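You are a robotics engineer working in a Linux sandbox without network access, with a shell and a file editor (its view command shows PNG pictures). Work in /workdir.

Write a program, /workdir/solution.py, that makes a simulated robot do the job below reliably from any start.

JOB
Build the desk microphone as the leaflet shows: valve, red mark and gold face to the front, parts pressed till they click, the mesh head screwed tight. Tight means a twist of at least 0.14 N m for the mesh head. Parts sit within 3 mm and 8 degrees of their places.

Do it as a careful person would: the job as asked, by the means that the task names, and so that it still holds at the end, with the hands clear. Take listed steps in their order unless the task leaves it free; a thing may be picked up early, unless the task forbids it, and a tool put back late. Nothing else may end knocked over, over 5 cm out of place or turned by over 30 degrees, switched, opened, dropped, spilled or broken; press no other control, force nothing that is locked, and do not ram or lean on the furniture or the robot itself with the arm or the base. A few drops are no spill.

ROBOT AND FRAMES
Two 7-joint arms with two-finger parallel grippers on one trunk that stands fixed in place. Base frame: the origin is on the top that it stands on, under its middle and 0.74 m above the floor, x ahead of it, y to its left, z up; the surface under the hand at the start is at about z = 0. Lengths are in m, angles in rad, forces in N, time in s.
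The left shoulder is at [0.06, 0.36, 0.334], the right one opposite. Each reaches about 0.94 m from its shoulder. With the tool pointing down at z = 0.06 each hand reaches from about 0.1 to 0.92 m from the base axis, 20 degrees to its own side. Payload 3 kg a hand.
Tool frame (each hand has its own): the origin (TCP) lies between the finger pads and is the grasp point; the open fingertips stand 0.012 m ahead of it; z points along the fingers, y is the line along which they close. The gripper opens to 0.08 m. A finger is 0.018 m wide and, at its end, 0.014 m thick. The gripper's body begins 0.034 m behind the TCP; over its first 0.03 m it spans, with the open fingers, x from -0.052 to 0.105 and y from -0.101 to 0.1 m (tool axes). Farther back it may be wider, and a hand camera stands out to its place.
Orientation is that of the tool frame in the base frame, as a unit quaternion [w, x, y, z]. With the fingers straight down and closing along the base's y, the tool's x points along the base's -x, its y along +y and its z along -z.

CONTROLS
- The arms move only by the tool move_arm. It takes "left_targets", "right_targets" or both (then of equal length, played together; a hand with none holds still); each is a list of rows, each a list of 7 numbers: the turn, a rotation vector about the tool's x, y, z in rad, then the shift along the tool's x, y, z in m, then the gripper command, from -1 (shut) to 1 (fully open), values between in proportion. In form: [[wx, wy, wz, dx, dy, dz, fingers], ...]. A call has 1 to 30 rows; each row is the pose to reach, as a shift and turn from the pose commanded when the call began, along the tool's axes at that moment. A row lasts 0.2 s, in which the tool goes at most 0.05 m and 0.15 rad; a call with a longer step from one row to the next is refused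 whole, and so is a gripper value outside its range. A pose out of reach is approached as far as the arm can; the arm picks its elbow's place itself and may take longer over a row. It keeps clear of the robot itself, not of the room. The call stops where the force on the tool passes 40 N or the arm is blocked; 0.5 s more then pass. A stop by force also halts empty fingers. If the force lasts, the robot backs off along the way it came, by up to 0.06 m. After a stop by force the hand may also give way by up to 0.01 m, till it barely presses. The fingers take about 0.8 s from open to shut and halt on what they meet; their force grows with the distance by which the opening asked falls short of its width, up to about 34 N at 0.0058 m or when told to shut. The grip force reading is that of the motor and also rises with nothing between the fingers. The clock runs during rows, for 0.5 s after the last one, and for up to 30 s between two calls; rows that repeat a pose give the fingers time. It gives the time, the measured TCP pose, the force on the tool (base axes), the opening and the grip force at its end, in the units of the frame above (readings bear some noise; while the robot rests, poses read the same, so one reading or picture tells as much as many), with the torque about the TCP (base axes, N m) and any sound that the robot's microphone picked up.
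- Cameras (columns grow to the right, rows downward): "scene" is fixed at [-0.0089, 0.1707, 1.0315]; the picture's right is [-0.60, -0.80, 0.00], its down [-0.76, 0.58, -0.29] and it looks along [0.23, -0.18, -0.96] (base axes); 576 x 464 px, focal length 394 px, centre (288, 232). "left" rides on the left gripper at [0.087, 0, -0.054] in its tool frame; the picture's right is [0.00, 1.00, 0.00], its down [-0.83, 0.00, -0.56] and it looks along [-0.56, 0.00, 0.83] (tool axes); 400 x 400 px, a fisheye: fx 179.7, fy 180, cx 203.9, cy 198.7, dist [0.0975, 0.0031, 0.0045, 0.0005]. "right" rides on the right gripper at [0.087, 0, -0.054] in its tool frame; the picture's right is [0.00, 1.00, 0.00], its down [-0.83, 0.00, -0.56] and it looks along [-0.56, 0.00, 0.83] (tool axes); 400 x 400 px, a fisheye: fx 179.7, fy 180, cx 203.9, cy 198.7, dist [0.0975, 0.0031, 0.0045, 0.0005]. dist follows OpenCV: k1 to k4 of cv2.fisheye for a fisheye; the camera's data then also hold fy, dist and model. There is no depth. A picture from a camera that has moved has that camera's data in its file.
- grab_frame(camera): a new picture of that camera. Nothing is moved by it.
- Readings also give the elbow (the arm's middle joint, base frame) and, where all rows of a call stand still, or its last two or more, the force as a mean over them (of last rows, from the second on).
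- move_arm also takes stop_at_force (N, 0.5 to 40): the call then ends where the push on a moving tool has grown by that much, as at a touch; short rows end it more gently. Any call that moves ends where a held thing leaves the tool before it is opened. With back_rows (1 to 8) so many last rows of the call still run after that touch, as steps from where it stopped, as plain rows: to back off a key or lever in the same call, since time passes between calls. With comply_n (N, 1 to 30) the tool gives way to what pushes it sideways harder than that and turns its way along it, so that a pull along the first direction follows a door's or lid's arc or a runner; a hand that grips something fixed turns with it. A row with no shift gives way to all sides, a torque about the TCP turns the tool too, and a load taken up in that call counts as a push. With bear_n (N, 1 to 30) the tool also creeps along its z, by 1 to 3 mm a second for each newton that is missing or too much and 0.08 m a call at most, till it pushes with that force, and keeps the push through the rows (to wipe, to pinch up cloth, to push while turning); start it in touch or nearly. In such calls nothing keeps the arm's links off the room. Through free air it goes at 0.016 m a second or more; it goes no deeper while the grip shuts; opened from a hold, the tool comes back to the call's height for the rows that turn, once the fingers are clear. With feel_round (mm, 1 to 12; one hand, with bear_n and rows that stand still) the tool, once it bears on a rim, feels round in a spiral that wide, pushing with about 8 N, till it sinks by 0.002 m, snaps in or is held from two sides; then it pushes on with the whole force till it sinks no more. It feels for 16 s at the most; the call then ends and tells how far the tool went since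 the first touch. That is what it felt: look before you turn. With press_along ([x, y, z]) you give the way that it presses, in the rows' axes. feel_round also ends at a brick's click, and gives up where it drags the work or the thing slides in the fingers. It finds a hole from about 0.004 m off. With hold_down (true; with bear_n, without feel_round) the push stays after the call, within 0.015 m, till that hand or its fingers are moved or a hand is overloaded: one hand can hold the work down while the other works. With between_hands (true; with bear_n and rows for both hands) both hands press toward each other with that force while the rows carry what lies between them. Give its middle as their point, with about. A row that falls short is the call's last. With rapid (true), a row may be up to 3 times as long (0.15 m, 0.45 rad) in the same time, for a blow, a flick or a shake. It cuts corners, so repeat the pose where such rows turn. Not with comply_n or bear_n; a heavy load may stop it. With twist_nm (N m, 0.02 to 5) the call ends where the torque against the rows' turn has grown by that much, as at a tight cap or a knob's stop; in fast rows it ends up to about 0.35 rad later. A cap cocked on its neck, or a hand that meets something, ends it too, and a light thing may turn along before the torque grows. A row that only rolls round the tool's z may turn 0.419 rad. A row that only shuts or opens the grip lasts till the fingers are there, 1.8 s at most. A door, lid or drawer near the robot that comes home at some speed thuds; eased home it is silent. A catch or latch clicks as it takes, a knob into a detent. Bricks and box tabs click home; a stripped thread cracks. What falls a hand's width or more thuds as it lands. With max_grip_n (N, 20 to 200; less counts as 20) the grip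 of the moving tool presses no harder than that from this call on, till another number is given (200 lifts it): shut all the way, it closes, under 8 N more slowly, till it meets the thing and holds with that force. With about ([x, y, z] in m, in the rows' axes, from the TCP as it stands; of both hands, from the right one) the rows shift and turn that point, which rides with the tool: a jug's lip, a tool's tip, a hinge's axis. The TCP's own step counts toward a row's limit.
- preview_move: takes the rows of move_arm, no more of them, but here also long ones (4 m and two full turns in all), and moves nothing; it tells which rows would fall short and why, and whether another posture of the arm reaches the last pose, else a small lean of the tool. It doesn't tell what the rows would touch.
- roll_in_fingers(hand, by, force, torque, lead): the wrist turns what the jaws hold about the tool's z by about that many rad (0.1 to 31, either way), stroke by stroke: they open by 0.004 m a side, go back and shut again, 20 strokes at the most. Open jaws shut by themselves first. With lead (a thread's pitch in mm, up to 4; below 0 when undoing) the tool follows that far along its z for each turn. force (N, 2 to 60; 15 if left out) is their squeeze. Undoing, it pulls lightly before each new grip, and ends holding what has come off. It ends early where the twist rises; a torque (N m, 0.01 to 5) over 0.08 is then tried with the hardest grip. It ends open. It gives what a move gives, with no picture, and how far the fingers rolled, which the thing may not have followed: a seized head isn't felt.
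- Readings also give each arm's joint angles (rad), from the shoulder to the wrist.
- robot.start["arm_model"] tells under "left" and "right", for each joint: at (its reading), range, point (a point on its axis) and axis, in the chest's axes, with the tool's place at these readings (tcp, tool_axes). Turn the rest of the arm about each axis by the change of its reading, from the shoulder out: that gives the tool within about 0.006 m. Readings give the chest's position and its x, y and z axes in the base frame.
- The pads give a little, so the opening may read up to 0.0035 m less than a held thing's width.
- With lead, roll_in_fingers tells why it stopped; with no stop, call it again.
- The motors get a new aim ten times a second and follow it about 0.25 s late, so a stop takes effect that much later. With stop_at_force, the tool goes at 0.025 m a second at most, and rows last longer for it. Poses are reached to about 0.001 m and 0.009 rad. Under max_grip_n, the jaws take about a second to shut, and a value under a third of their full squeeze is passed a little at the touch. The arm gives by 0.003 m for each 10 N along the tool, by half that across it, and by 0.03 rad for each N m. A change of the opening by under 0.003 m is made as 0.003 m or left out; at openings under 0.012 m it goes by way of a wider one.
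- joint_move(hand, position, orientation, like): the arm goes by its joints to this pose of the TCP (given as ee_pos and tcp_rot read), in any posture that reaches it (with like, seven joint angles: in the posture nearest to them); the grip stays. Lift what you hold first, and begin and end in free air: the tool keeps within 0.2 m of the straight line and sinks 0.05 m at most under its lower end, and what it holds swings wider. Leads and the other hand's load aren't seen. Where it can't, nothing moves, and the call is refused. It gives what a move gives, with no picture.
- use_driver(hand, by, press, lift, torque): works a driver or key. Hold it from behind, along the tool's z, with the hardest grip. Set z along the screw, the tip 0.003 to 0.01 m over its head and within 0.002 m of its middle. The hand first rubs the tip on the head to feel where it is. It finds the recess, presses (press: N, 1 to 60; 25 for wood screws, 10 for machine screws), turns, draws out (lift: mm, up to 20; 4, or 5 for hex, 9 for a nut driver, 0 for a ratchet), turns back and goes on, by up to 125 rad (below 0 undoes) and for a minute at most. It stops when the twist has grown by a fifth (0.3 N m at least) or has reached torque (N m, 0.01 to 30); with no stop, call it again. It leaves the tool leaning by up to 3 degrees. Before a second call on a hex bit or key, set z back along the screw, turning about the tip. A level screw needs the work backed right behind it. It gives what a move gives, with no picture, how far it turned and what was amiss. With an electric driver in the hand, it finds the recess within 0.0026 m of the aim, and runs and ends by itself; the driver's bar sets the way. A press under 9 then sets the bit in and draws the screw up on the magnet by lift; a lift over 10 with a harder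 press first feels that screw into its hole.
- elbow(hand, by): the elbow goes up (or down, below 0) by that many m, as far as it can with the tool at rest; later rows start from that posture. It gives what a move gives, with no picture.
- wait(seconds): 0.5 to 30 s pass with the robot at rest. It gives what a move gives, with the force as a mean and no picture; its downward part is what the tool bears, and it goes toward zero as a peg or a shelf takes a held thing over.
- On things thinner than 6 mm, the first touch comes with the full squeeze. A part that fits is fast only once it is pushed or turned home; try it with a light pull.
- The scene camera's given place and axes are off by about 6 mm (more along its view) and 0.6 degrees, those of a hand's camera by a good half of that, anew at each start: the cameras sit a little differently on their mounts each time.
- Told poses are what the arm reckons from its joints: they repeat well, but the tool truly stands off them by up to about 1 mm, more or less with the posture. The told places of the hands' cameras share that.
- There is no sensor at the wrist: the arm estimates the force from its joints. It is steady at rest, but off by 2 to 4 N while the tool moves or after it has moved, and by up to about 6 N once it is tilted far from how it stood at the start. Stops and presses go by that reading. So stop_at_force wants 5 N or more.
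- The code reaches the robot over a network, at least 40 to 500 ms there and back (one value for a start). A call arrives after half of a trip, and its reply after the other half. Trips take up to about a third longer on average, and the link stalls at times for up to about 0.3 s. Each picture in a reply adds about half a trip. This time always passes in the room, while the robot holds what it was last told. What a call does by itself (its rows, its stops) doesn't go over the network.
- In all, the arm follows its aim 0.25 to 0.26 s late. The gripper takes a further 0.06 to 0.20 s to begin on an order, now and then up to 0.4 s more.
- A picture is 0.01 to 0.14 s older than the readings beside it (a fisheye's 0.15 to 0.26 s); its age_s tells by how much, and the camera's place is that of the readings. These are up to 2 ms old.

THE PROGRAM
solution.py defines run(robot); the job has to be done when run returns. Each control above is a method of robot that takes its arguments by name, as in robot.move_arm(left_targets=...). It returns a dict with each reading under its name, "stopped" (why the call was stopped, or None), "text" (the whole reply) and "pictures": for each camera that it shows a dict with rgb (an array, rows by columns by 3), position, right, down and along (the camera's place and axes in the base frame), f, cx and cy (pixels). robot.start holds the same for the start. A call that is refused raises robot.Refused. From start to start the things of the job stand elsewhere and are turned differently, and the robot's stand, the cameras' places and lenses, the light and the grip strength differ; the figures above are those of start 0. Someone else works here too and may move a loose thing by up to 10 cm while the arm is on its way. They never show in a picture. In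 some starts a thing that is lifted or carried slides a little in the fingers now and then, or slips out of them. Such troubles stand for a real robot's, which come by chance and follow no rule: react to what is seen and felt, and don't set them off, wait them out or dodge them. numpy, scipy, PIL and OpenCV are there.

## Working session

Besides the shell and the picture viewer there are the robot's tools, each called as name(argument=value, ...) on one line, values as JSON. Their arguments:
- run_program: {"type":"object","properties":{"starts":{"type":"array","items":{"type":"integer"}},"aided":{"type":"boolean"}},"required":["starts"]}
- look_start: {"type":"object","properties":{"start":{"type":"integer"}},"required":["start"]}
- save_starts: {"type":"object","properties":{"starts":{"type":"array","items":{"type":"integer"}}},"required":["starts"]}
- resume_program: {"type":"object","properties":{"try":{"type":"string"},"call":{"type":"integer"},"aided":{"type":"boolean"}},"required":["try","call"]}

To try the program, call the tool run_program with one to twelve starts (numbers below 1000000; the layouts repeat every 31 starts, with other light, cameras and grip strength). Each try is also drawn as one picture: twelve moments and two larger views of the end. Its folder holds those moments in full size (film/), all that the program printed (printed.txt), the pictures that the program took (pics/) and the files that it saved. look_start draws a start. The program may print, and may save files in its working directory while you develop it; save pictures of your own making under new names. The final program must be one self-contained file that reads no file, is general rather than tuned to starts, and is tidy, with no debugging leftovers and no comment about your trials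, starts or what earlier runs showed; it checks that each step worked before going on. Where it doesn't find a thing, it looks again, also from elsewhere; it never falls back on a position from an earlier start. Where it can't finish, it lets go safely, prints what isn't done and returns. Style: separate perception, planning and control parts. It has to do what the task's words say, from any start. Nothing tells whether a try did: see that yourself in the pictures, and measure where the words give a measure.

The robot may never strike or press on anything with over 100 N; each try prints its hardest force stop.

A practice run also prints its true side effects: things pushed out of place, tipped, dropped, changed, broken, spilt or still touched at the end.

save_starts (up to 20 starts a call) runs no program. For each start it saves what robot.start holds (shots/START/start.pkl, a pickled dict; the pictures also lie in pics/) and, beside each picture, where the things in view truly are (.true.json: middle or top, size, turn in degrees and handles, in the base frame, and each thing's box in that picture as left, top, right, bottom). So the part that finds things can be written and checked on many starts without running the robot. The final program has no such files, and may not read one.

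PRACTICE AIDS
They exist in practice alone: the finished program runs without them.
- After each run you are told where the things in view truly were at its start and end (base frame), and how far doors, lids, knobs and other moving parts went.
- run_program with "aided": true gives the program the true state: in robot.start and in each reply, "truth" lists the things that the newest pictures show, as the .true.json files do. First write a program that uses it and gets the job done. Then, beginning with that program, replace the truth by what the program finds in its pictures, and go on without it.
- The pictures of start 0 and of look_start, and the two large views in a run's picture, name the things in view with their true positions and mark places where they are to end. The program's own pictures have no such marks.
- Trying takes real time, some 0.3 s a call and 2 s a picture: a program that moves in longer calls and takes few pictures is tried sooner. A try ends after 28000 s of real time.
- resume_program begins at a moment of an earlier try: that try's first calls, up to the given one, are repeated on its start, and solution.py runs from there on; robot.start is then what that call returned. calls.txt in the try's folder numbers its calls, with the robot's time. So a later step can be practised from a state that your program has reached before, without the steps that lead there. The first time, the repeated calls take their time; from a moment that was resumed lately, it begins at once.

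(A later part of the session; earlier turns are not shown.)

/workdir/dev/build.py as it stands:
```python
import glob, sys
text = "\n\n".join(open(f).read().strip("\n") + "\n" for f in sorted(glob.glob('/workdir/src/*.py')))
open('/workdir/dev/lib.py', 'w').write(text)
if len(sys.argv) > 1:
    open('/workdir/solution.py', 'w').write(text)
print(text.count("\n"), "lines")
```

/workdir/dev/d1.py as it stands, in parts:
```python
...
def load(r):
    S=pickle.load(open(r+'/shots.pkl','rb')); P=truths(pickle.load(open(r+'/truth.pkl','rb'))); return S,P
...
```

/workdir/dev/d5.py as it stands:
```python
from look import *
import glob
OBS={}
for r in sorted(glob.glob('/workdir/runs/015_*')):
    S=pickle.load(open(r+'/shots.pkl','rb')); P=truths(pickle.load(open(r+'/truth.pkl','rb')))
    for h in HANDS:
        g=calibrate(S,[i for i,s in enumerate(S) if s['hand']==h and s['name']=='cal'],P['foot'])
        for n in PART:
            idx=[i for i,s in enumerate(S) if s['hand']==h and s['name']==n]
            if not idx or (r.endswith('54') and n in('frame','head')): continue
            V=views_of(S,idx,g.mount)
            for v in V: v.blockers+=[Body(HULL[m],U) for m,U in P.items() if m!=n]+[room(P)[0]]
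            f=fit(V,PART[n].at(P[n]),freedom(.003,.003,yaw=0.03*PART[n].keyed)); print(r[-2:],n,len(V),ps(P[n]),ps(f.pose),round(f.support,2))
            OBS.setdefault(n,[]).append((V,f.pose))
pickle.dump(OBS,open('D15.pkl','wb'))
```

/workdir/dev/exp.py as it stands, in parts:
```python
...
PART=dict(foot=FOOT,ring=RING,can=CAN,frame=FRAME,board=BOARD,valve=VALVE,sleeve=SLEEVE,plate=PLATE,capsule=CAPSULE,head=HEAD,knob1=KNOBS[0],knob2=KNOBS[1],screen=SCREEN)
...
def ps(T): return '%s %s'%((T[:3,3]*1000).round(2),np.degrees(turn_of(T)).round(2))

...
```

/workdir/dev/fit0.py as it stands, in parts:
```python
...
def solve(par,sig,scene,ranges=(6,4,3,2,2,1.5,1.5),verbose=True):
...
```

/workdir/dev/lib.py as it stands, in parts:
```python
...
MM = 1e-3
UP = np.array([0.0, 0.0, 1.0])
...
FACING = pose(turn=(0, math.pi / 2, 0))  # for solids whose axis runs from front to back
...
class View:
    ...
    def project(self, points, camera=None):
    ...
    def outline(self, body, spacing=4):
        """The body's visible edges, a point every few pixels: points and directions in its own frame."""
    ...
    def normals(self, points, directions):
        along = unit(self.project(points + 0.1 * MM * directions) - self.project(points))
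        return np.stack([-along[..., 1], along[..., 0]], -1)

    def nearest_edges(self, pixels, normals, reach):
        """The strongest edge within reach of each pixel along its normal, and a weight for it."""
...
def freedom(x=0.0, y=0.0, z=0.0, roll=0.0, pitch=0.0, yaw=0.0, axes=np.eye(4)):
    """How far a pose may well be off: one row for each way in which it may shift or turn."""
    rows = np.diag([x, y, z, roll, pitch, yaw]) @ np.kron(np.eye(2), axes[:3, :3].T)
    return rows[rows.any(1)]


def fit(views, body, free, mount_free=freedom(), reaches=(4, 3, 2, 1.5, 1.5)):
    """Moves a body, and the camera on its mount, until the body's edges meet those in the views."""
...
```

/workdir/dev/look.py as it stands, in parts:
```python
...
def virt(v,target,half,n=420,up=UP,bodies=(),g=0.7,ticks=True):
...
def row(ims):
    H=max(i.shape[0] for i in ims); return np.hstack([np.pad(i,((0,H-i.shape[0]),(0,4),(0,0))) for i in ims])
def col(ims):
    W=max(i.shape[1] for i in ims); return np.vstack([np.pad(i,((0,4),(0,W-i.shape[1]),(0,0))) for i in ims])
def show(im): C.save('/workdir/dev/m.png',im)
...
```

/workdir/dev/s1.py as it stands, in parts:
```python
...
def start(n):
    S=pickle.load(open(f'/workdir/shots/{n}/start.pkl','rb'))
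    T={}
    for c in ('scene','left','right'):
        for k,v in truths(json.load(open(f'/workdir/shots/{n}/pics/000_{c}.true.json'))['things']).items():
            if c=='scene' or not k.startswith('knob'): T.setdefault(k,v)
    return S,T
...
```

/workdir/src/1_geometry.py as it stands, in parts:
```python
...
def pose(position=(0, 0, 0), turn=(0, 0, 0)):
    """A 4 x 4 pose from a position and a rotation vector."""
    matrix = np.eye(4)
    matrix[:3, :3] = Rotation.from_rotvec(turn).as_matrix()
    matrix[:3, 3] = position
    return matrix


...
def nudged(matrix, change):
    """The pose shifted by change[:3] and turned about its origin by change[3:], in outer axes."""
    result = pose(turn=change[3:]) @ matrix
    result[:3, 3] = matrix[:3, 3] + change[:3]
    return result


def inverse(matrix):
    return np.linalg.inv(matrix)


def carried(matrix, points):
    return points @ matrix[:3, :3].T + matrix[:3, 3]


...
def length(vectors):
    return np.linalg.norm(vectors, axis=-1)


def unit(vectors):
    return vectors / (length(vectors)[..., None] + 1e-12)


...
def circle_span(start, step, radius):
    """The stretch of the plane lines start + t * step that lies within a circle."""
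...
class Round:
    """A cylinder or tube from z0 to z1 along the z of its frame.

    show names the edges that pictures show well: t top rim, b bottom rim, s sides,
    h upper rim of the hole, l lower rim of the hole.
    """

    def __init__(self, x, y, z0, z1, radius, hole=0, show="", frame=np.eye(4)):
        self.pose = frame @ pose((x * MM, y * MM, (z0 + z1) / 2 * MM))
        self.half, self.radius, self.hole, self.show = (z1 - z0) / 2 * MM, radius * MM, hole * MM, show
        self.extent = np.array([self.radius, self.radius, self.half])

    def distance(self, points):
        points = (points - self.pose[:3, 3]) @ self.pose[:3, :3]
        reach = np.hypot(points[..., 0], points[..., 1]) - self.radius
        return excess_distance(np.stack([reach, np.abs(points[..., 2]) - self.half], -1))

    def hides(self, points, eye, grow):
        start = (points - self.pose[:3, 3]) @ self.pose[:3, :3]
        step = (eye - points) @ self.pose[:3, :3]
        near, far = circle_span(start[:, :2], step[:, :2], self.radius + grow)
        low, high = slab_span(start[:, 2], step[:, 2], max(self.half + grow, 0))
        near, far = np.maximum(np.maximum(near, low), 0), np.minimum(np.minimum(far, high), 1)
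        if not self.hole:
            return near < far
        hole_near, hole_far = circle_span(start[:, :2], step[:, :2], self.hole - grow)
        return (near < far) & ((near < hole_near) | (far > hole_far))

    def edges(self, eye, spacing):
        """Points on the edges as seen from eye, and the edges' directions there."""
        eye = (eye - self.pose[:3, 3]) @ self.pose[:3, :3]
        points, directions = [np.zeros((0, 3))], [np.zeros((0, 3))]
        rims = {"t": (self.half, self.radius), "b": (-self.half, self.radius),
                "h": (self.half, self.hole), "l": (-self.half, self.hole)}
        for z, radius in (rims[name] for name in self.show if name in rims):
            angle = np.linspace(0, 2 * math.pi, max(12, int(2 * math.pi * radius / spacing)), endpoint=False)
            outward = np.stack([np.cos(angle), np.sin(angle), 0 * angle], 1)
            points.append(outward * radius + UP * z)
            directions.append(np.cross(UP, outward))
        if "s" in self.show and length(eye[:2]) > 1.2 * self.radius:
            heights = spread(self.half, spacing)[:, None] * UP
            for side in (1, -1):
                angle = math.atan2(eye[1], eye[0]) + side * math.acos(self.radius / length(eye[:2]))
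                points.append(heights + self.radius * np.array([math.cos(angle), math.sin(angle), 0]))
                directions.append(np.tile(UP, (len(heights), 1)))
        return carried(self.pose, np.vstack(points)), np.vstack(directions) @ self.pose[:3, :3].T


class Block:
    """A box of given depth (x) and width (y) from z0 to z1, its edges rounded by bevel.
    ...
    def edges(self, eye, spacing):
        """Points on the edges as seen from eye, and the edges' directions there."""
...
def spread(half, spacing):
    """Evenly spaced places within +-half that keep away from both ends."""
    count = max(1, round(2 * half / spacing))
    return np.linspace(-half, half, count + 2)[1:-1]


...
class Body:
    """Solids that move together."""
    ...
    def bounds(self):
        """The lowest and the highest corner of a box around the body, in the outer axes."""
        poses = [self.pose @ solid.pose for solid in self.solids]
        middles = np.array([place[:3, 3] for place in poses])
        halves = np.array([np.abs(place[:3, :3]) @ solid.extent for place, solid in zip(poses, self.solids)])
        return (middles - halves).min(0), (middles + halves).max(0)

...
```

View /workdir/dev/m.png

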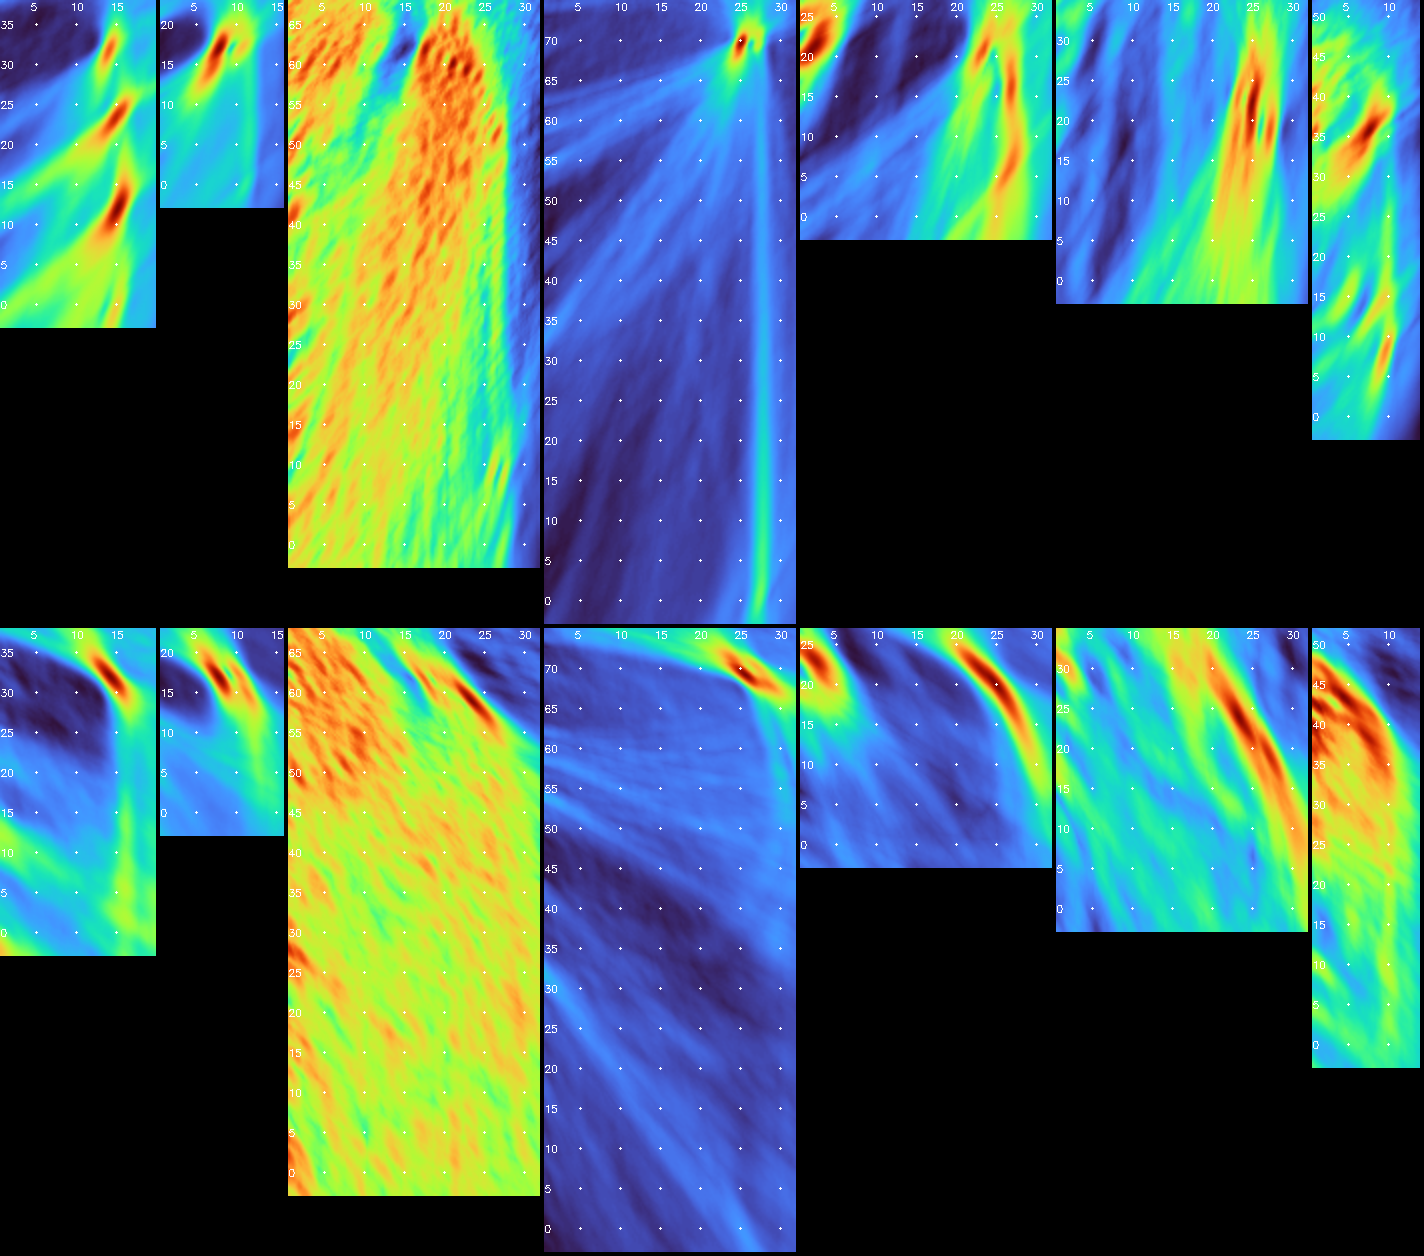

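```bash
cd /workdir/dev; cat > d7.py <<'E'
from look import *
OBS=pickle.load(open('D15.pkl','rb'))
def strip(n,idx,size=300,k=0,part=None,refit=True,half=None):
    V,T=OBS[n][k]; part=part or PART[n]
    lo,hi=part.at(np.eye(4)).bounds(); half=half or max(hi-lo)*0.6
    return row([virt(V[i],carried(T,(lo+hi)/2),half,size,bodies=[part.at(T)]) for i in idx])
if __name__=='__main__':
    show(col([strip('board',[0,1,3,5,6]),strip('capsule',[0,1,2,3,5]),strip('frame',[0,1,3,5,7]),strip('screen',[0,1,2,3,5])]))
E
python d7.py && echo ok
```

```text
ok
```

View /workdir/dev/m.png

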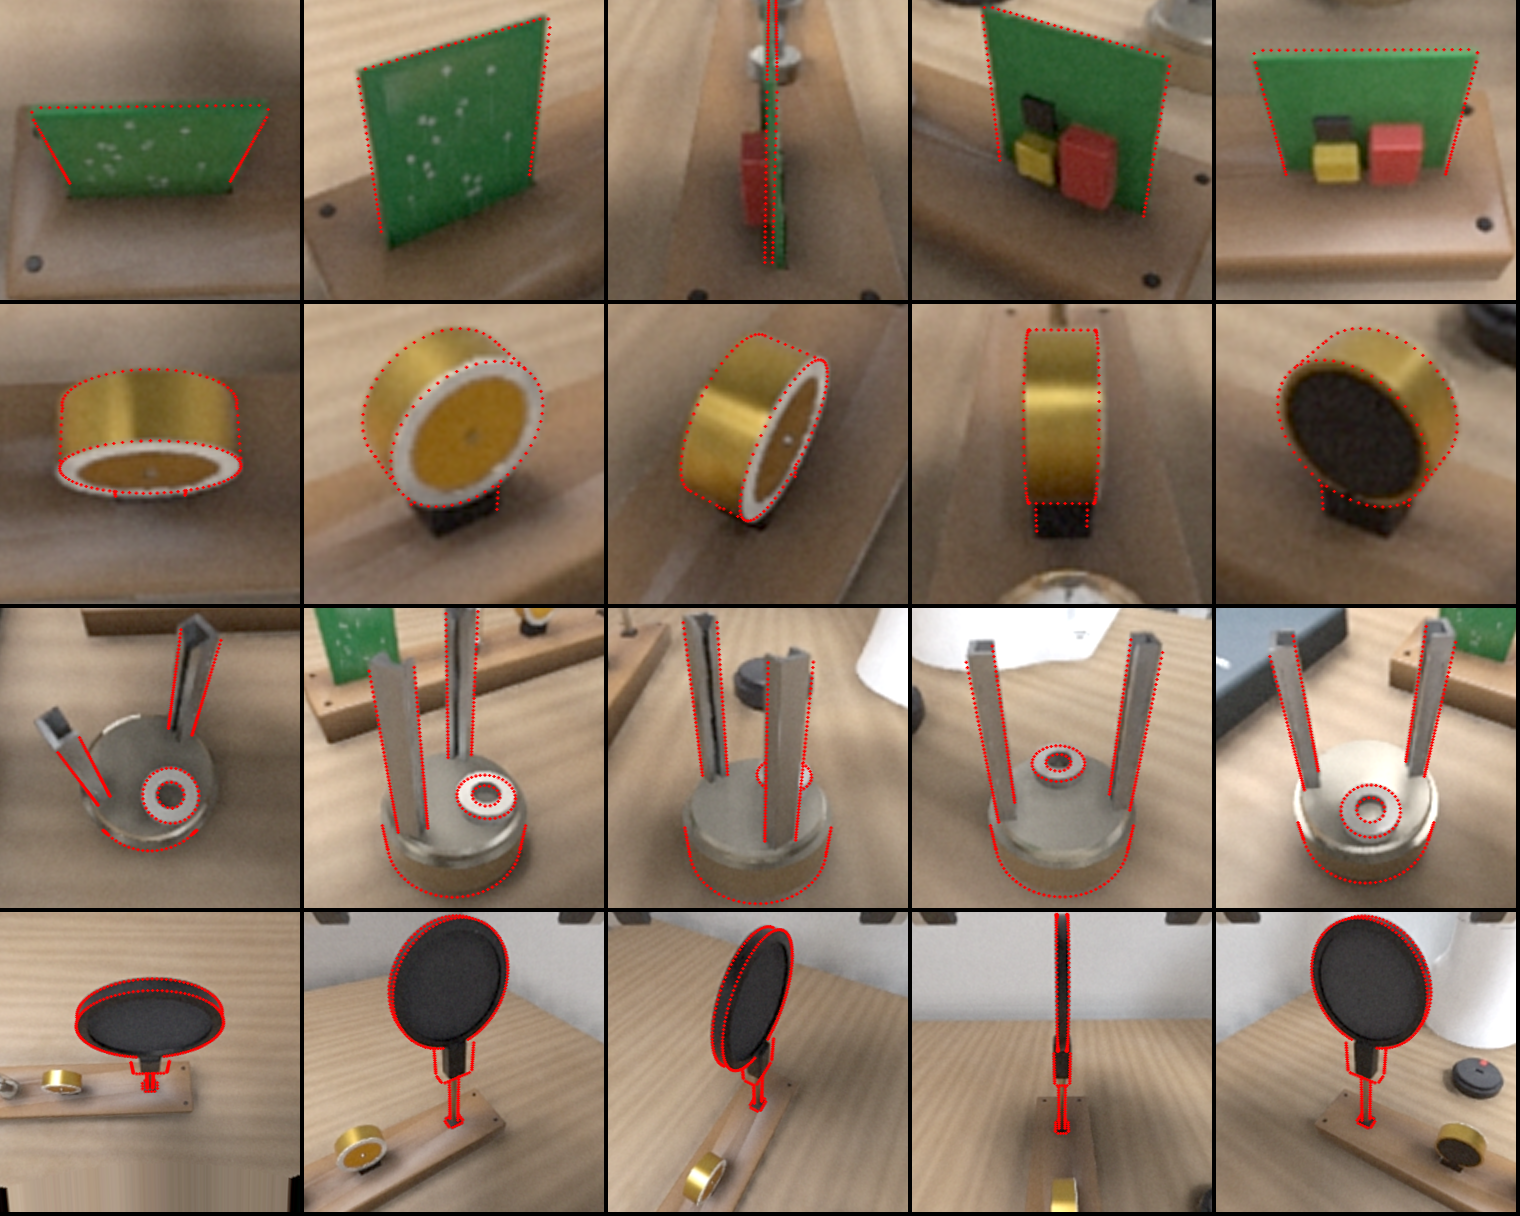

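```bash
cd /workdir; python - <<'E'
import re
s=open('src/1_geometry.py').read()
s=s.replace('''    """A cylinder or tube from z0 to z1 along the z of its frame.

    show names the edges that pictures show well: t top rim, b bottom rim, s sides,
    h upper rim of the hole, l lower rim of the hole.
    """

    def __init__(self, x, y, z0, z1, radius, hole=0, show="", frame=np.eye(4)):
        self.pose = frame @ pose((x * MM, y * MM, (z0 + z1) / 2 * MM))
        self.half, self.radius, self.hole, self.show = (z1 - z0) / 2 * MM, radius * MM, hole * MM, show
''','''    """A cylinder or tube from z0 to z1 along the z of its frame, its top rim rounded by bevel.

    show names the edges that pictures show well: t top rim, b bottom rim, s sides, h upper rim
    of the hole. With o, only those stretches of the rims count that lie on the outline.
    """

    def __init__(self, x, y, z0, z1, radius, hole=0, bevel=0, show="", frame=np.eye(4)):
        self.pose = frame @ pose((x * MM, y * MM, (z0 + z1) / 2 * MM))
        self.half, self.radius, self.hole = (z1 - z0) / 2 * MM, radius * MM, hole * MM
        self.bevel, self.show = bevel * MM, show
''')
s=s.replace('''        step = (eye - points) @ self.pose[:3, :3]
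        near, far = circle_span(start[:, :2], step[:, :2], self.radius + grow)
''','''        step = (eye - points) @ self.pose[:3, :3]
        grow -= 0.3 * self.bevel
        near, far = circle_span(start[:, :2], step[:, :2], self.radius + grow)
''')
old=s[s.index('        rims = {"t": (self.half'):s.index('        if "s" in self.show and length(eye[:2])')]
s=s.replace(old,'''        rims = {"t": (1, self.radius, self.bevel), "b": (-1, self.radius, 0), "h": (1, self.hole, 0)}
        for end, radius, bevel in (rims[name] for name in self.show if name in rims):
            angle = np.linspace(0, 2 * math.pi, max(12, int(2 * math.pi * radius / spacing)), endpoint=False)
            radial = np.stack([np.cos(angle), np.sin(angle), 0 * angle], 1)
            core, along = radial * (radius - bevel) + UP * end * (self.half - bevel), np.cross(UP, radial)
            outward = unit(np.cross(along, eye - core))
            outward *= np.sign((outward * (radial + UP * end)).sum(1))[:, None]
            kept = ((outward * radial).sum(1) > 0) & (outward[:, 2] * end > 0) | ("o" not in self.show)
            points.append((core + outward * bevel)[kept])
            directions.append(along[kept])
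''')
s=s.replace("heights = spread(self.half, spacing)[:, None] * UP","heights = (spread(self.half - self.bevel / 2, spacing) - self.bevel / 2)[:, None] * UP")
open('src/1_geometry.py','w').write(s)
E
python dev/build.py; cd dev; python d5.py >/dev/null; cat > d8.py <<'E'
from look import *
import json
OBS=pickle.load(open('D15.pkl','rb'))
def tune(n,make,p0,free,sig=1.0,lean=0,rounds=(3,2.5,2,1.5,1.5)):
    "bundle: model parameters and poses against all views"
    obs=[(V,T@pose(turn=(0,lean,0))) for V,T in OBS[n]]; p=np.array(p0,float); sig=np.broadcast_to(sig,p.shape)
    def outl(v,solids,T,sp):
        eye=carried(inverse(T),v.eye); e=[s.edges(eye,k) for s,k in zip(solids,sp) if s.show]
        return np.vstack([a for a,b in e]),np.vstack([b for a,b in e])
    from scipy.spatial import cKDTree
    for reach in rounds:
        obs=[(V,fit(V,Body(make(*p),T),free,reaches=(reach,reach)).pose) for V,T in obs]
        J=[];E=[];W=[]
        for V,T in obs:
            for v in V:
                pts,dr=v.outline(Body(make(*p),T),3)
                if len(pts)<3: continue
                o=carried(T,pts); nn=v.normals(o,dr@T[:3,:3].T); uv=v.project(o); found,w=v.nearest_edges(uv,nn,reach)
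                cols=[]
                for j in range(len(p)):
                    q=p.copy(); q[j]+=0.1; P2,D2=outl(v,make(*q),T,[0.0003]*20); d,i=cKDTree(np.hstack([P2,D2*0.002])).query(np.hstack([pts,dr*0.002]))
                    dv=P2[i]-pts; dv-=D2[i]*(dv*D2[i]).sum(1)[:,None]; dv[length(dv)>0.0003]=0
                    cols.append(((v.project(carried(T,pts+dv))-uv)*nn).sum(1)/0.1)
                J.append(np.array(cols).T); E.append(((uv-found)*nn).sum(1)); W.append(w)
        J,E,W=np.vstack(J),np.concatenate(E),np.concatenate(W); ch=0*p
        for _ in range(8):
            t=W/(1+((E+J@ch)/(0.3*reach))**2); ch=-np.linalg.solve(J.T@(J*t[:,None])+np.diag(5/sig**2),J.T@(t*E)+5*(p-p0)/sig**2)
        p=p+ch
    print(n,p.round(2)); solids=make(*p)
    for V,T in obs:
        f=fit(V,Body(solids,T),free); errs=[];sup=[]
        for v in V:
            g=fit([v],Body(solids,nudged(f.pose,np.array([.001,-.001,0,0,0,0]))),free); errs.append(length(carried(g.pose,UP*0.01)-carried(f.pose,UP*0.01))*1000); sup.append(g.support)
        print('  ',ps(f.pose),round(f.support,2),'err',np.round(errs,1),'sup',np.round(sup,2))
    return solids,obs
XY=freedom(.002,.002); XYW=freedom(.002,.002,yaw=.03)
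if __name__=='__main__':
    tune('ring',lambda r,h,z,z0:[Round(0,0,z0,z,r,hole=h,show='tbsh')],[25,11,10,0],XY)
    tune('can',lambda rt,zt,r,a,b:[Round(0,0,0,31,15),Round(0,0,31,zt,rt,show='t'),Round(0,0,a,b,r,show='tbs')],[14,32,15.1,12,24],XY)
    tune('knob1',lambda g,zg,r,z,b:[Round(0,0,0,z,r,bevel=b,show='tbso'),Round(0,0,16,zg,g,show='t')],[7.8,17,11,17,1],XY)
    tune('sleeve',lambda r,h,z,z0:[Round(0,0,z0,z,r,hole=h,show='tbsh')],[27,25,70,0],XY)
    tune('head',lambda r,z,b,r2,z2:[Round(0,0,10,z,r,bevel=b,show='tso'),Round(0,0,0,z2,r2,show='tbs')],[26.5,63,11,27,10],XY,[1,1,3,1,2])
    tune('valve',lambda r,z,rb,a,b,rm,zm:[Round(0,0,0,5,4.5),Round(0,0,a,b,rb,show='tbs'),Round(0,0,14,z,r,bevel=8,show='tso')],[9.4,45,9.4,7,14,7.5,36],XY)
    tune('plate',lambda r,a,b,rt,zt,mx,md,mw,sd,sw:[Round(0,0,0,6,24.5),Round(0,0,a,b,r,show='tbso'),Round(0,0,15,zt,rt,show='t'),Block(0,0,20,21.1,sd,sw,show='t'),Block(mx,0,20,21.1,md,mw,show='t')],[27,6,16,23.4,21,-17.5,9,6.5,4,9],XYW)
    tune('frame',lambda r,z,r2,z2,sx,sz,sr,sh,rx,ry,rd,rw:[Round(0,0,0,z,r,show='tbso'),Round(0,0,18,z2,r2,show='to'),Round(sx,0,22,sz,sr,hole=sh,show='th'),Block(rx,ry,24,82,rd,rw,show='so'),Block(rx,-ry,24,82,rd,rw,show='so')],[27,18,24,23.5,-12,28,10,4.7,6,19.8,8,5.4],XYW)
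    tune('board',lambda w,t,z:[Block(0,0,0,z,t,w,show='tso'),Block(3.5,0,15,35,5.5,27)],[40,1.6,56],freedom(.002,.002,pitch=.05,yaw=.03),lean=0.05)
    tune('capsule',lambda d,w,z,r,a,b,g:[Block(0,0,0,8,3.6,8.6),Block(0,0,8,18,d,w,show='so'),Round(-z,0,a,b,r,show='tbs',frame=FACING),Round(-z,0,a-0.05,a,g,show='b',frame=FACING)],[9,15,33,16,-6,6,12.5],freedom(.002,.002,pitch=.02,yaw=.03))
    tune('screen',lambda s,sw,cd,cw,cz,bd,bw,bz,z,r,t:[Block(0,0,0,75,s,sw,show='so'),Block(0,0,15,cz,cd,cw,show='t'),Block(0,0,bz,103,bd,bw,show='sbo'),Round(-z,0,-t,t,r,show='tbso',frame=FACING)],[5,5,11,14,17,10,14,75,137,35,2.7],freedom(.002,.002,pitch=.01,roll=.01,yaw=.03),2)
E
time python d8.py
```

```text
864 lines
ring [25.1  11.6   9.6   0.23]
   [229.05 114.02   0.  ] [0. 0. 6.] 0.98 err [0.3 0.2 0.3 0.2 0.4 0.4 0.1 0.2 0.2 0.3] sup [0.99 1.   0.98 0.99 0.99 0.98 0.98 1.   1.   0.99]
   [218.03  66.72   0.  ] [  0.   0. -15.] 0.97 err [0.2 0.2 0.1 0.2 0.5 0.2 0.1 0.3 0.4] sup [0.97 0.98 0.98 1.   0.99 0.98 0.98 0.99 1.  ]
can [14.1  32.08 15.17 12.14 23.85]
   [396.25  44.7    0.  ] [ 0.  0. 10.] 0.91 err [0.2 0.1 0.1 0.2 0.1 0.2 0.1 0.1 0.2 0.1] sup [0.89 0.92 0.87 0.99 0.9  0.89 0.95 0.89 0.92 0.95]
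   [310.96  98.08   0.  ] [ 0.  0. 23.] 0.87 err [0.2 0.2 0.4 0.4 0.1 0.2 0.3 0.5 0.3 0.3] sup [0.93 0.91 0.83 0.93 0.81 0.93 0.88 0.94 0.89 0.85]
knob1 [ 7.77 17.04 11.14 16.53  1.36]
   [318.91 165.53   0.  ] [  0.   0. -24.] 0.88 err [0.2 0.1 0.2 0.1 0.  0.1 0.2 0.1 0.  0.2 0.2] sup [0.88 0.7  0.94 0.79 1.   0.97 0.95 0.84 0.87 0.93 0.88]
   [288.3  148.96   0.  ] [0. 0. 4.] 0.82 err [0.4 0.2 0.2 0.1 0.4 0.2 0.1 0.3 0.4] sup [0.82 0.67 0.97 0.85 0.92 0.87 0.86 0.91 0.86]
sleeve [27.19 25.07 69.79  0.15]
   [344.28 278.54   0.  ] [  0.   0. -13.] 0.88 err [0.2 0.1 0.3 0.3 0.2 0.2 0.2 0.2 0.2 0.1] sup [0.96 0.85 0.85 0.8  0.96 0.88 0.91 0.87 0.97 0.8 ]
   [215.61 267.44   0.  ] [ 0.  0. 20.] 0.89 err [0.3 0.3 0.2 0.2 0.2] sup [0.98 0.84 0.81 0.97 0.98]
head [26.17 62.51 11.05 27.17  8.59]
   [126.16  95.49   0.  ] [ 0.  0. 31.] 0.79 err [0.8 0.2 0.1 0.2 0.1 0.  0.1 1.5] sup [0.71 0.75 0.87 0.7  0.78 0.83 0.91 0.65]
valve [ 9.55 44.02  9.53  7.72 14.46  7.5  36.  ]
   [ 315.55 -274.     15.  ] [0. 0. 0.] 0.67 err [0.8 0.2 0.1 0.4 1.7 0.9 0.4 0.2 0.4] sup [0.79 0.75 0.77 0.81 0.47 0.7  0.49 0.72 0.79]
   [ 316.38 -275.71   15.  ] [0. 0. 0.] 0.74 err [0.2 0.4 0.4 0.5 0.6 0.5 0.6 0.7 0.4] sup [0.8  0.8  0.78 0.8  0.64 0.84 0.76 0.88 0.78]
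plate [ 26.62   6.43  16.57  23.52  21.32 -17.5    9.     6.5    4.     9.  ]
   [ 241.26 -279.83    0.  ] [  0.     0.   -22.82] 0.86 err [0.1 0.1 0.1 0.1 0.1 0.1] sup [0.81 0.93 0.82 0.91 0.93 0.82]
frame [ 26.89  18.57  24.28  22.66 -11.98  29.38   9.91   4.83   6.08  19.44   7.92   5.5 ]
   [ 210.9  -203.36    0.  ] [ 0.    0.   36.04] 0.83 err [0.3 0.3 0.2 0.3 0.1 0.1 0.4 0.1 0.1] sup [0.82 0.88 0.85 0.8  0.87 0.83 0.83 0.89 0.93]
board [39.5   1.54 56.49]
   [ 315.48 -209.06    8.  ] [ 0.    3.42 -0.29] 0.89 err [0.5 0.1 0.7 0.7 0.3 0.2 0.2 0.2 1.6 1.2] sup [0.94 0.98 0.96 0.9  0.93 0.94 1.   1.   0.98 0.87]
   [ 316.22 -210.67    8.  ] [ 0.02  3.3  -0.54] 0.87 err [0.9 0.8 0.3 0.6 0.4 0.5 0.6 0.6 0.6 1.1 0.1] sup [0.93 0.98 1.   0.71 0.66 1.   1.   1.   0.98 0.75 1.  ]
capsule [ 9.39 15.46 33.82 15.92 -6.26  5.89 12.13]
   [ 314.47 -328.94   12.  ] [-0.02  1.43 -0.35] 0.83 err [0.1 0.2 0.3 0.8 0.6 1.1] sup [0.91 0.96 0.92 0.63 0.78 0.74]
   [ 315.96 -330.85   12.  ] [-0.01  0.97 -0.99] 0.86 err [0.4 0.2 0.4 0.4 0.8 0.1] sup [0.95 0.98 0.96 0.81 0.82 0.83]
screen [  3.42   3.78  11.98  12.68  17.53  10.69  12.52  76.56 138.01  34.7    2.78]
   [ 315.63 -404.05    5.  ] [-0.04  0.04 -0.11] 0.91 err [0.3 0.1 0.1 0.  0.1 0.2] sup [0.96 0.93 0.92 0.85 0.89 0.92]
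   [ 316.42 -406.1     5.  ] [-0.17 -0.15 -0.34] 0.87 err [0.9 0.8 0.4 0.2 0.7 0.3] sup [0.98 0.98 0.88 0.9  0.93 0.96]
real	0m16.372s
user	0m16.357s
sys	0m0.216s
```

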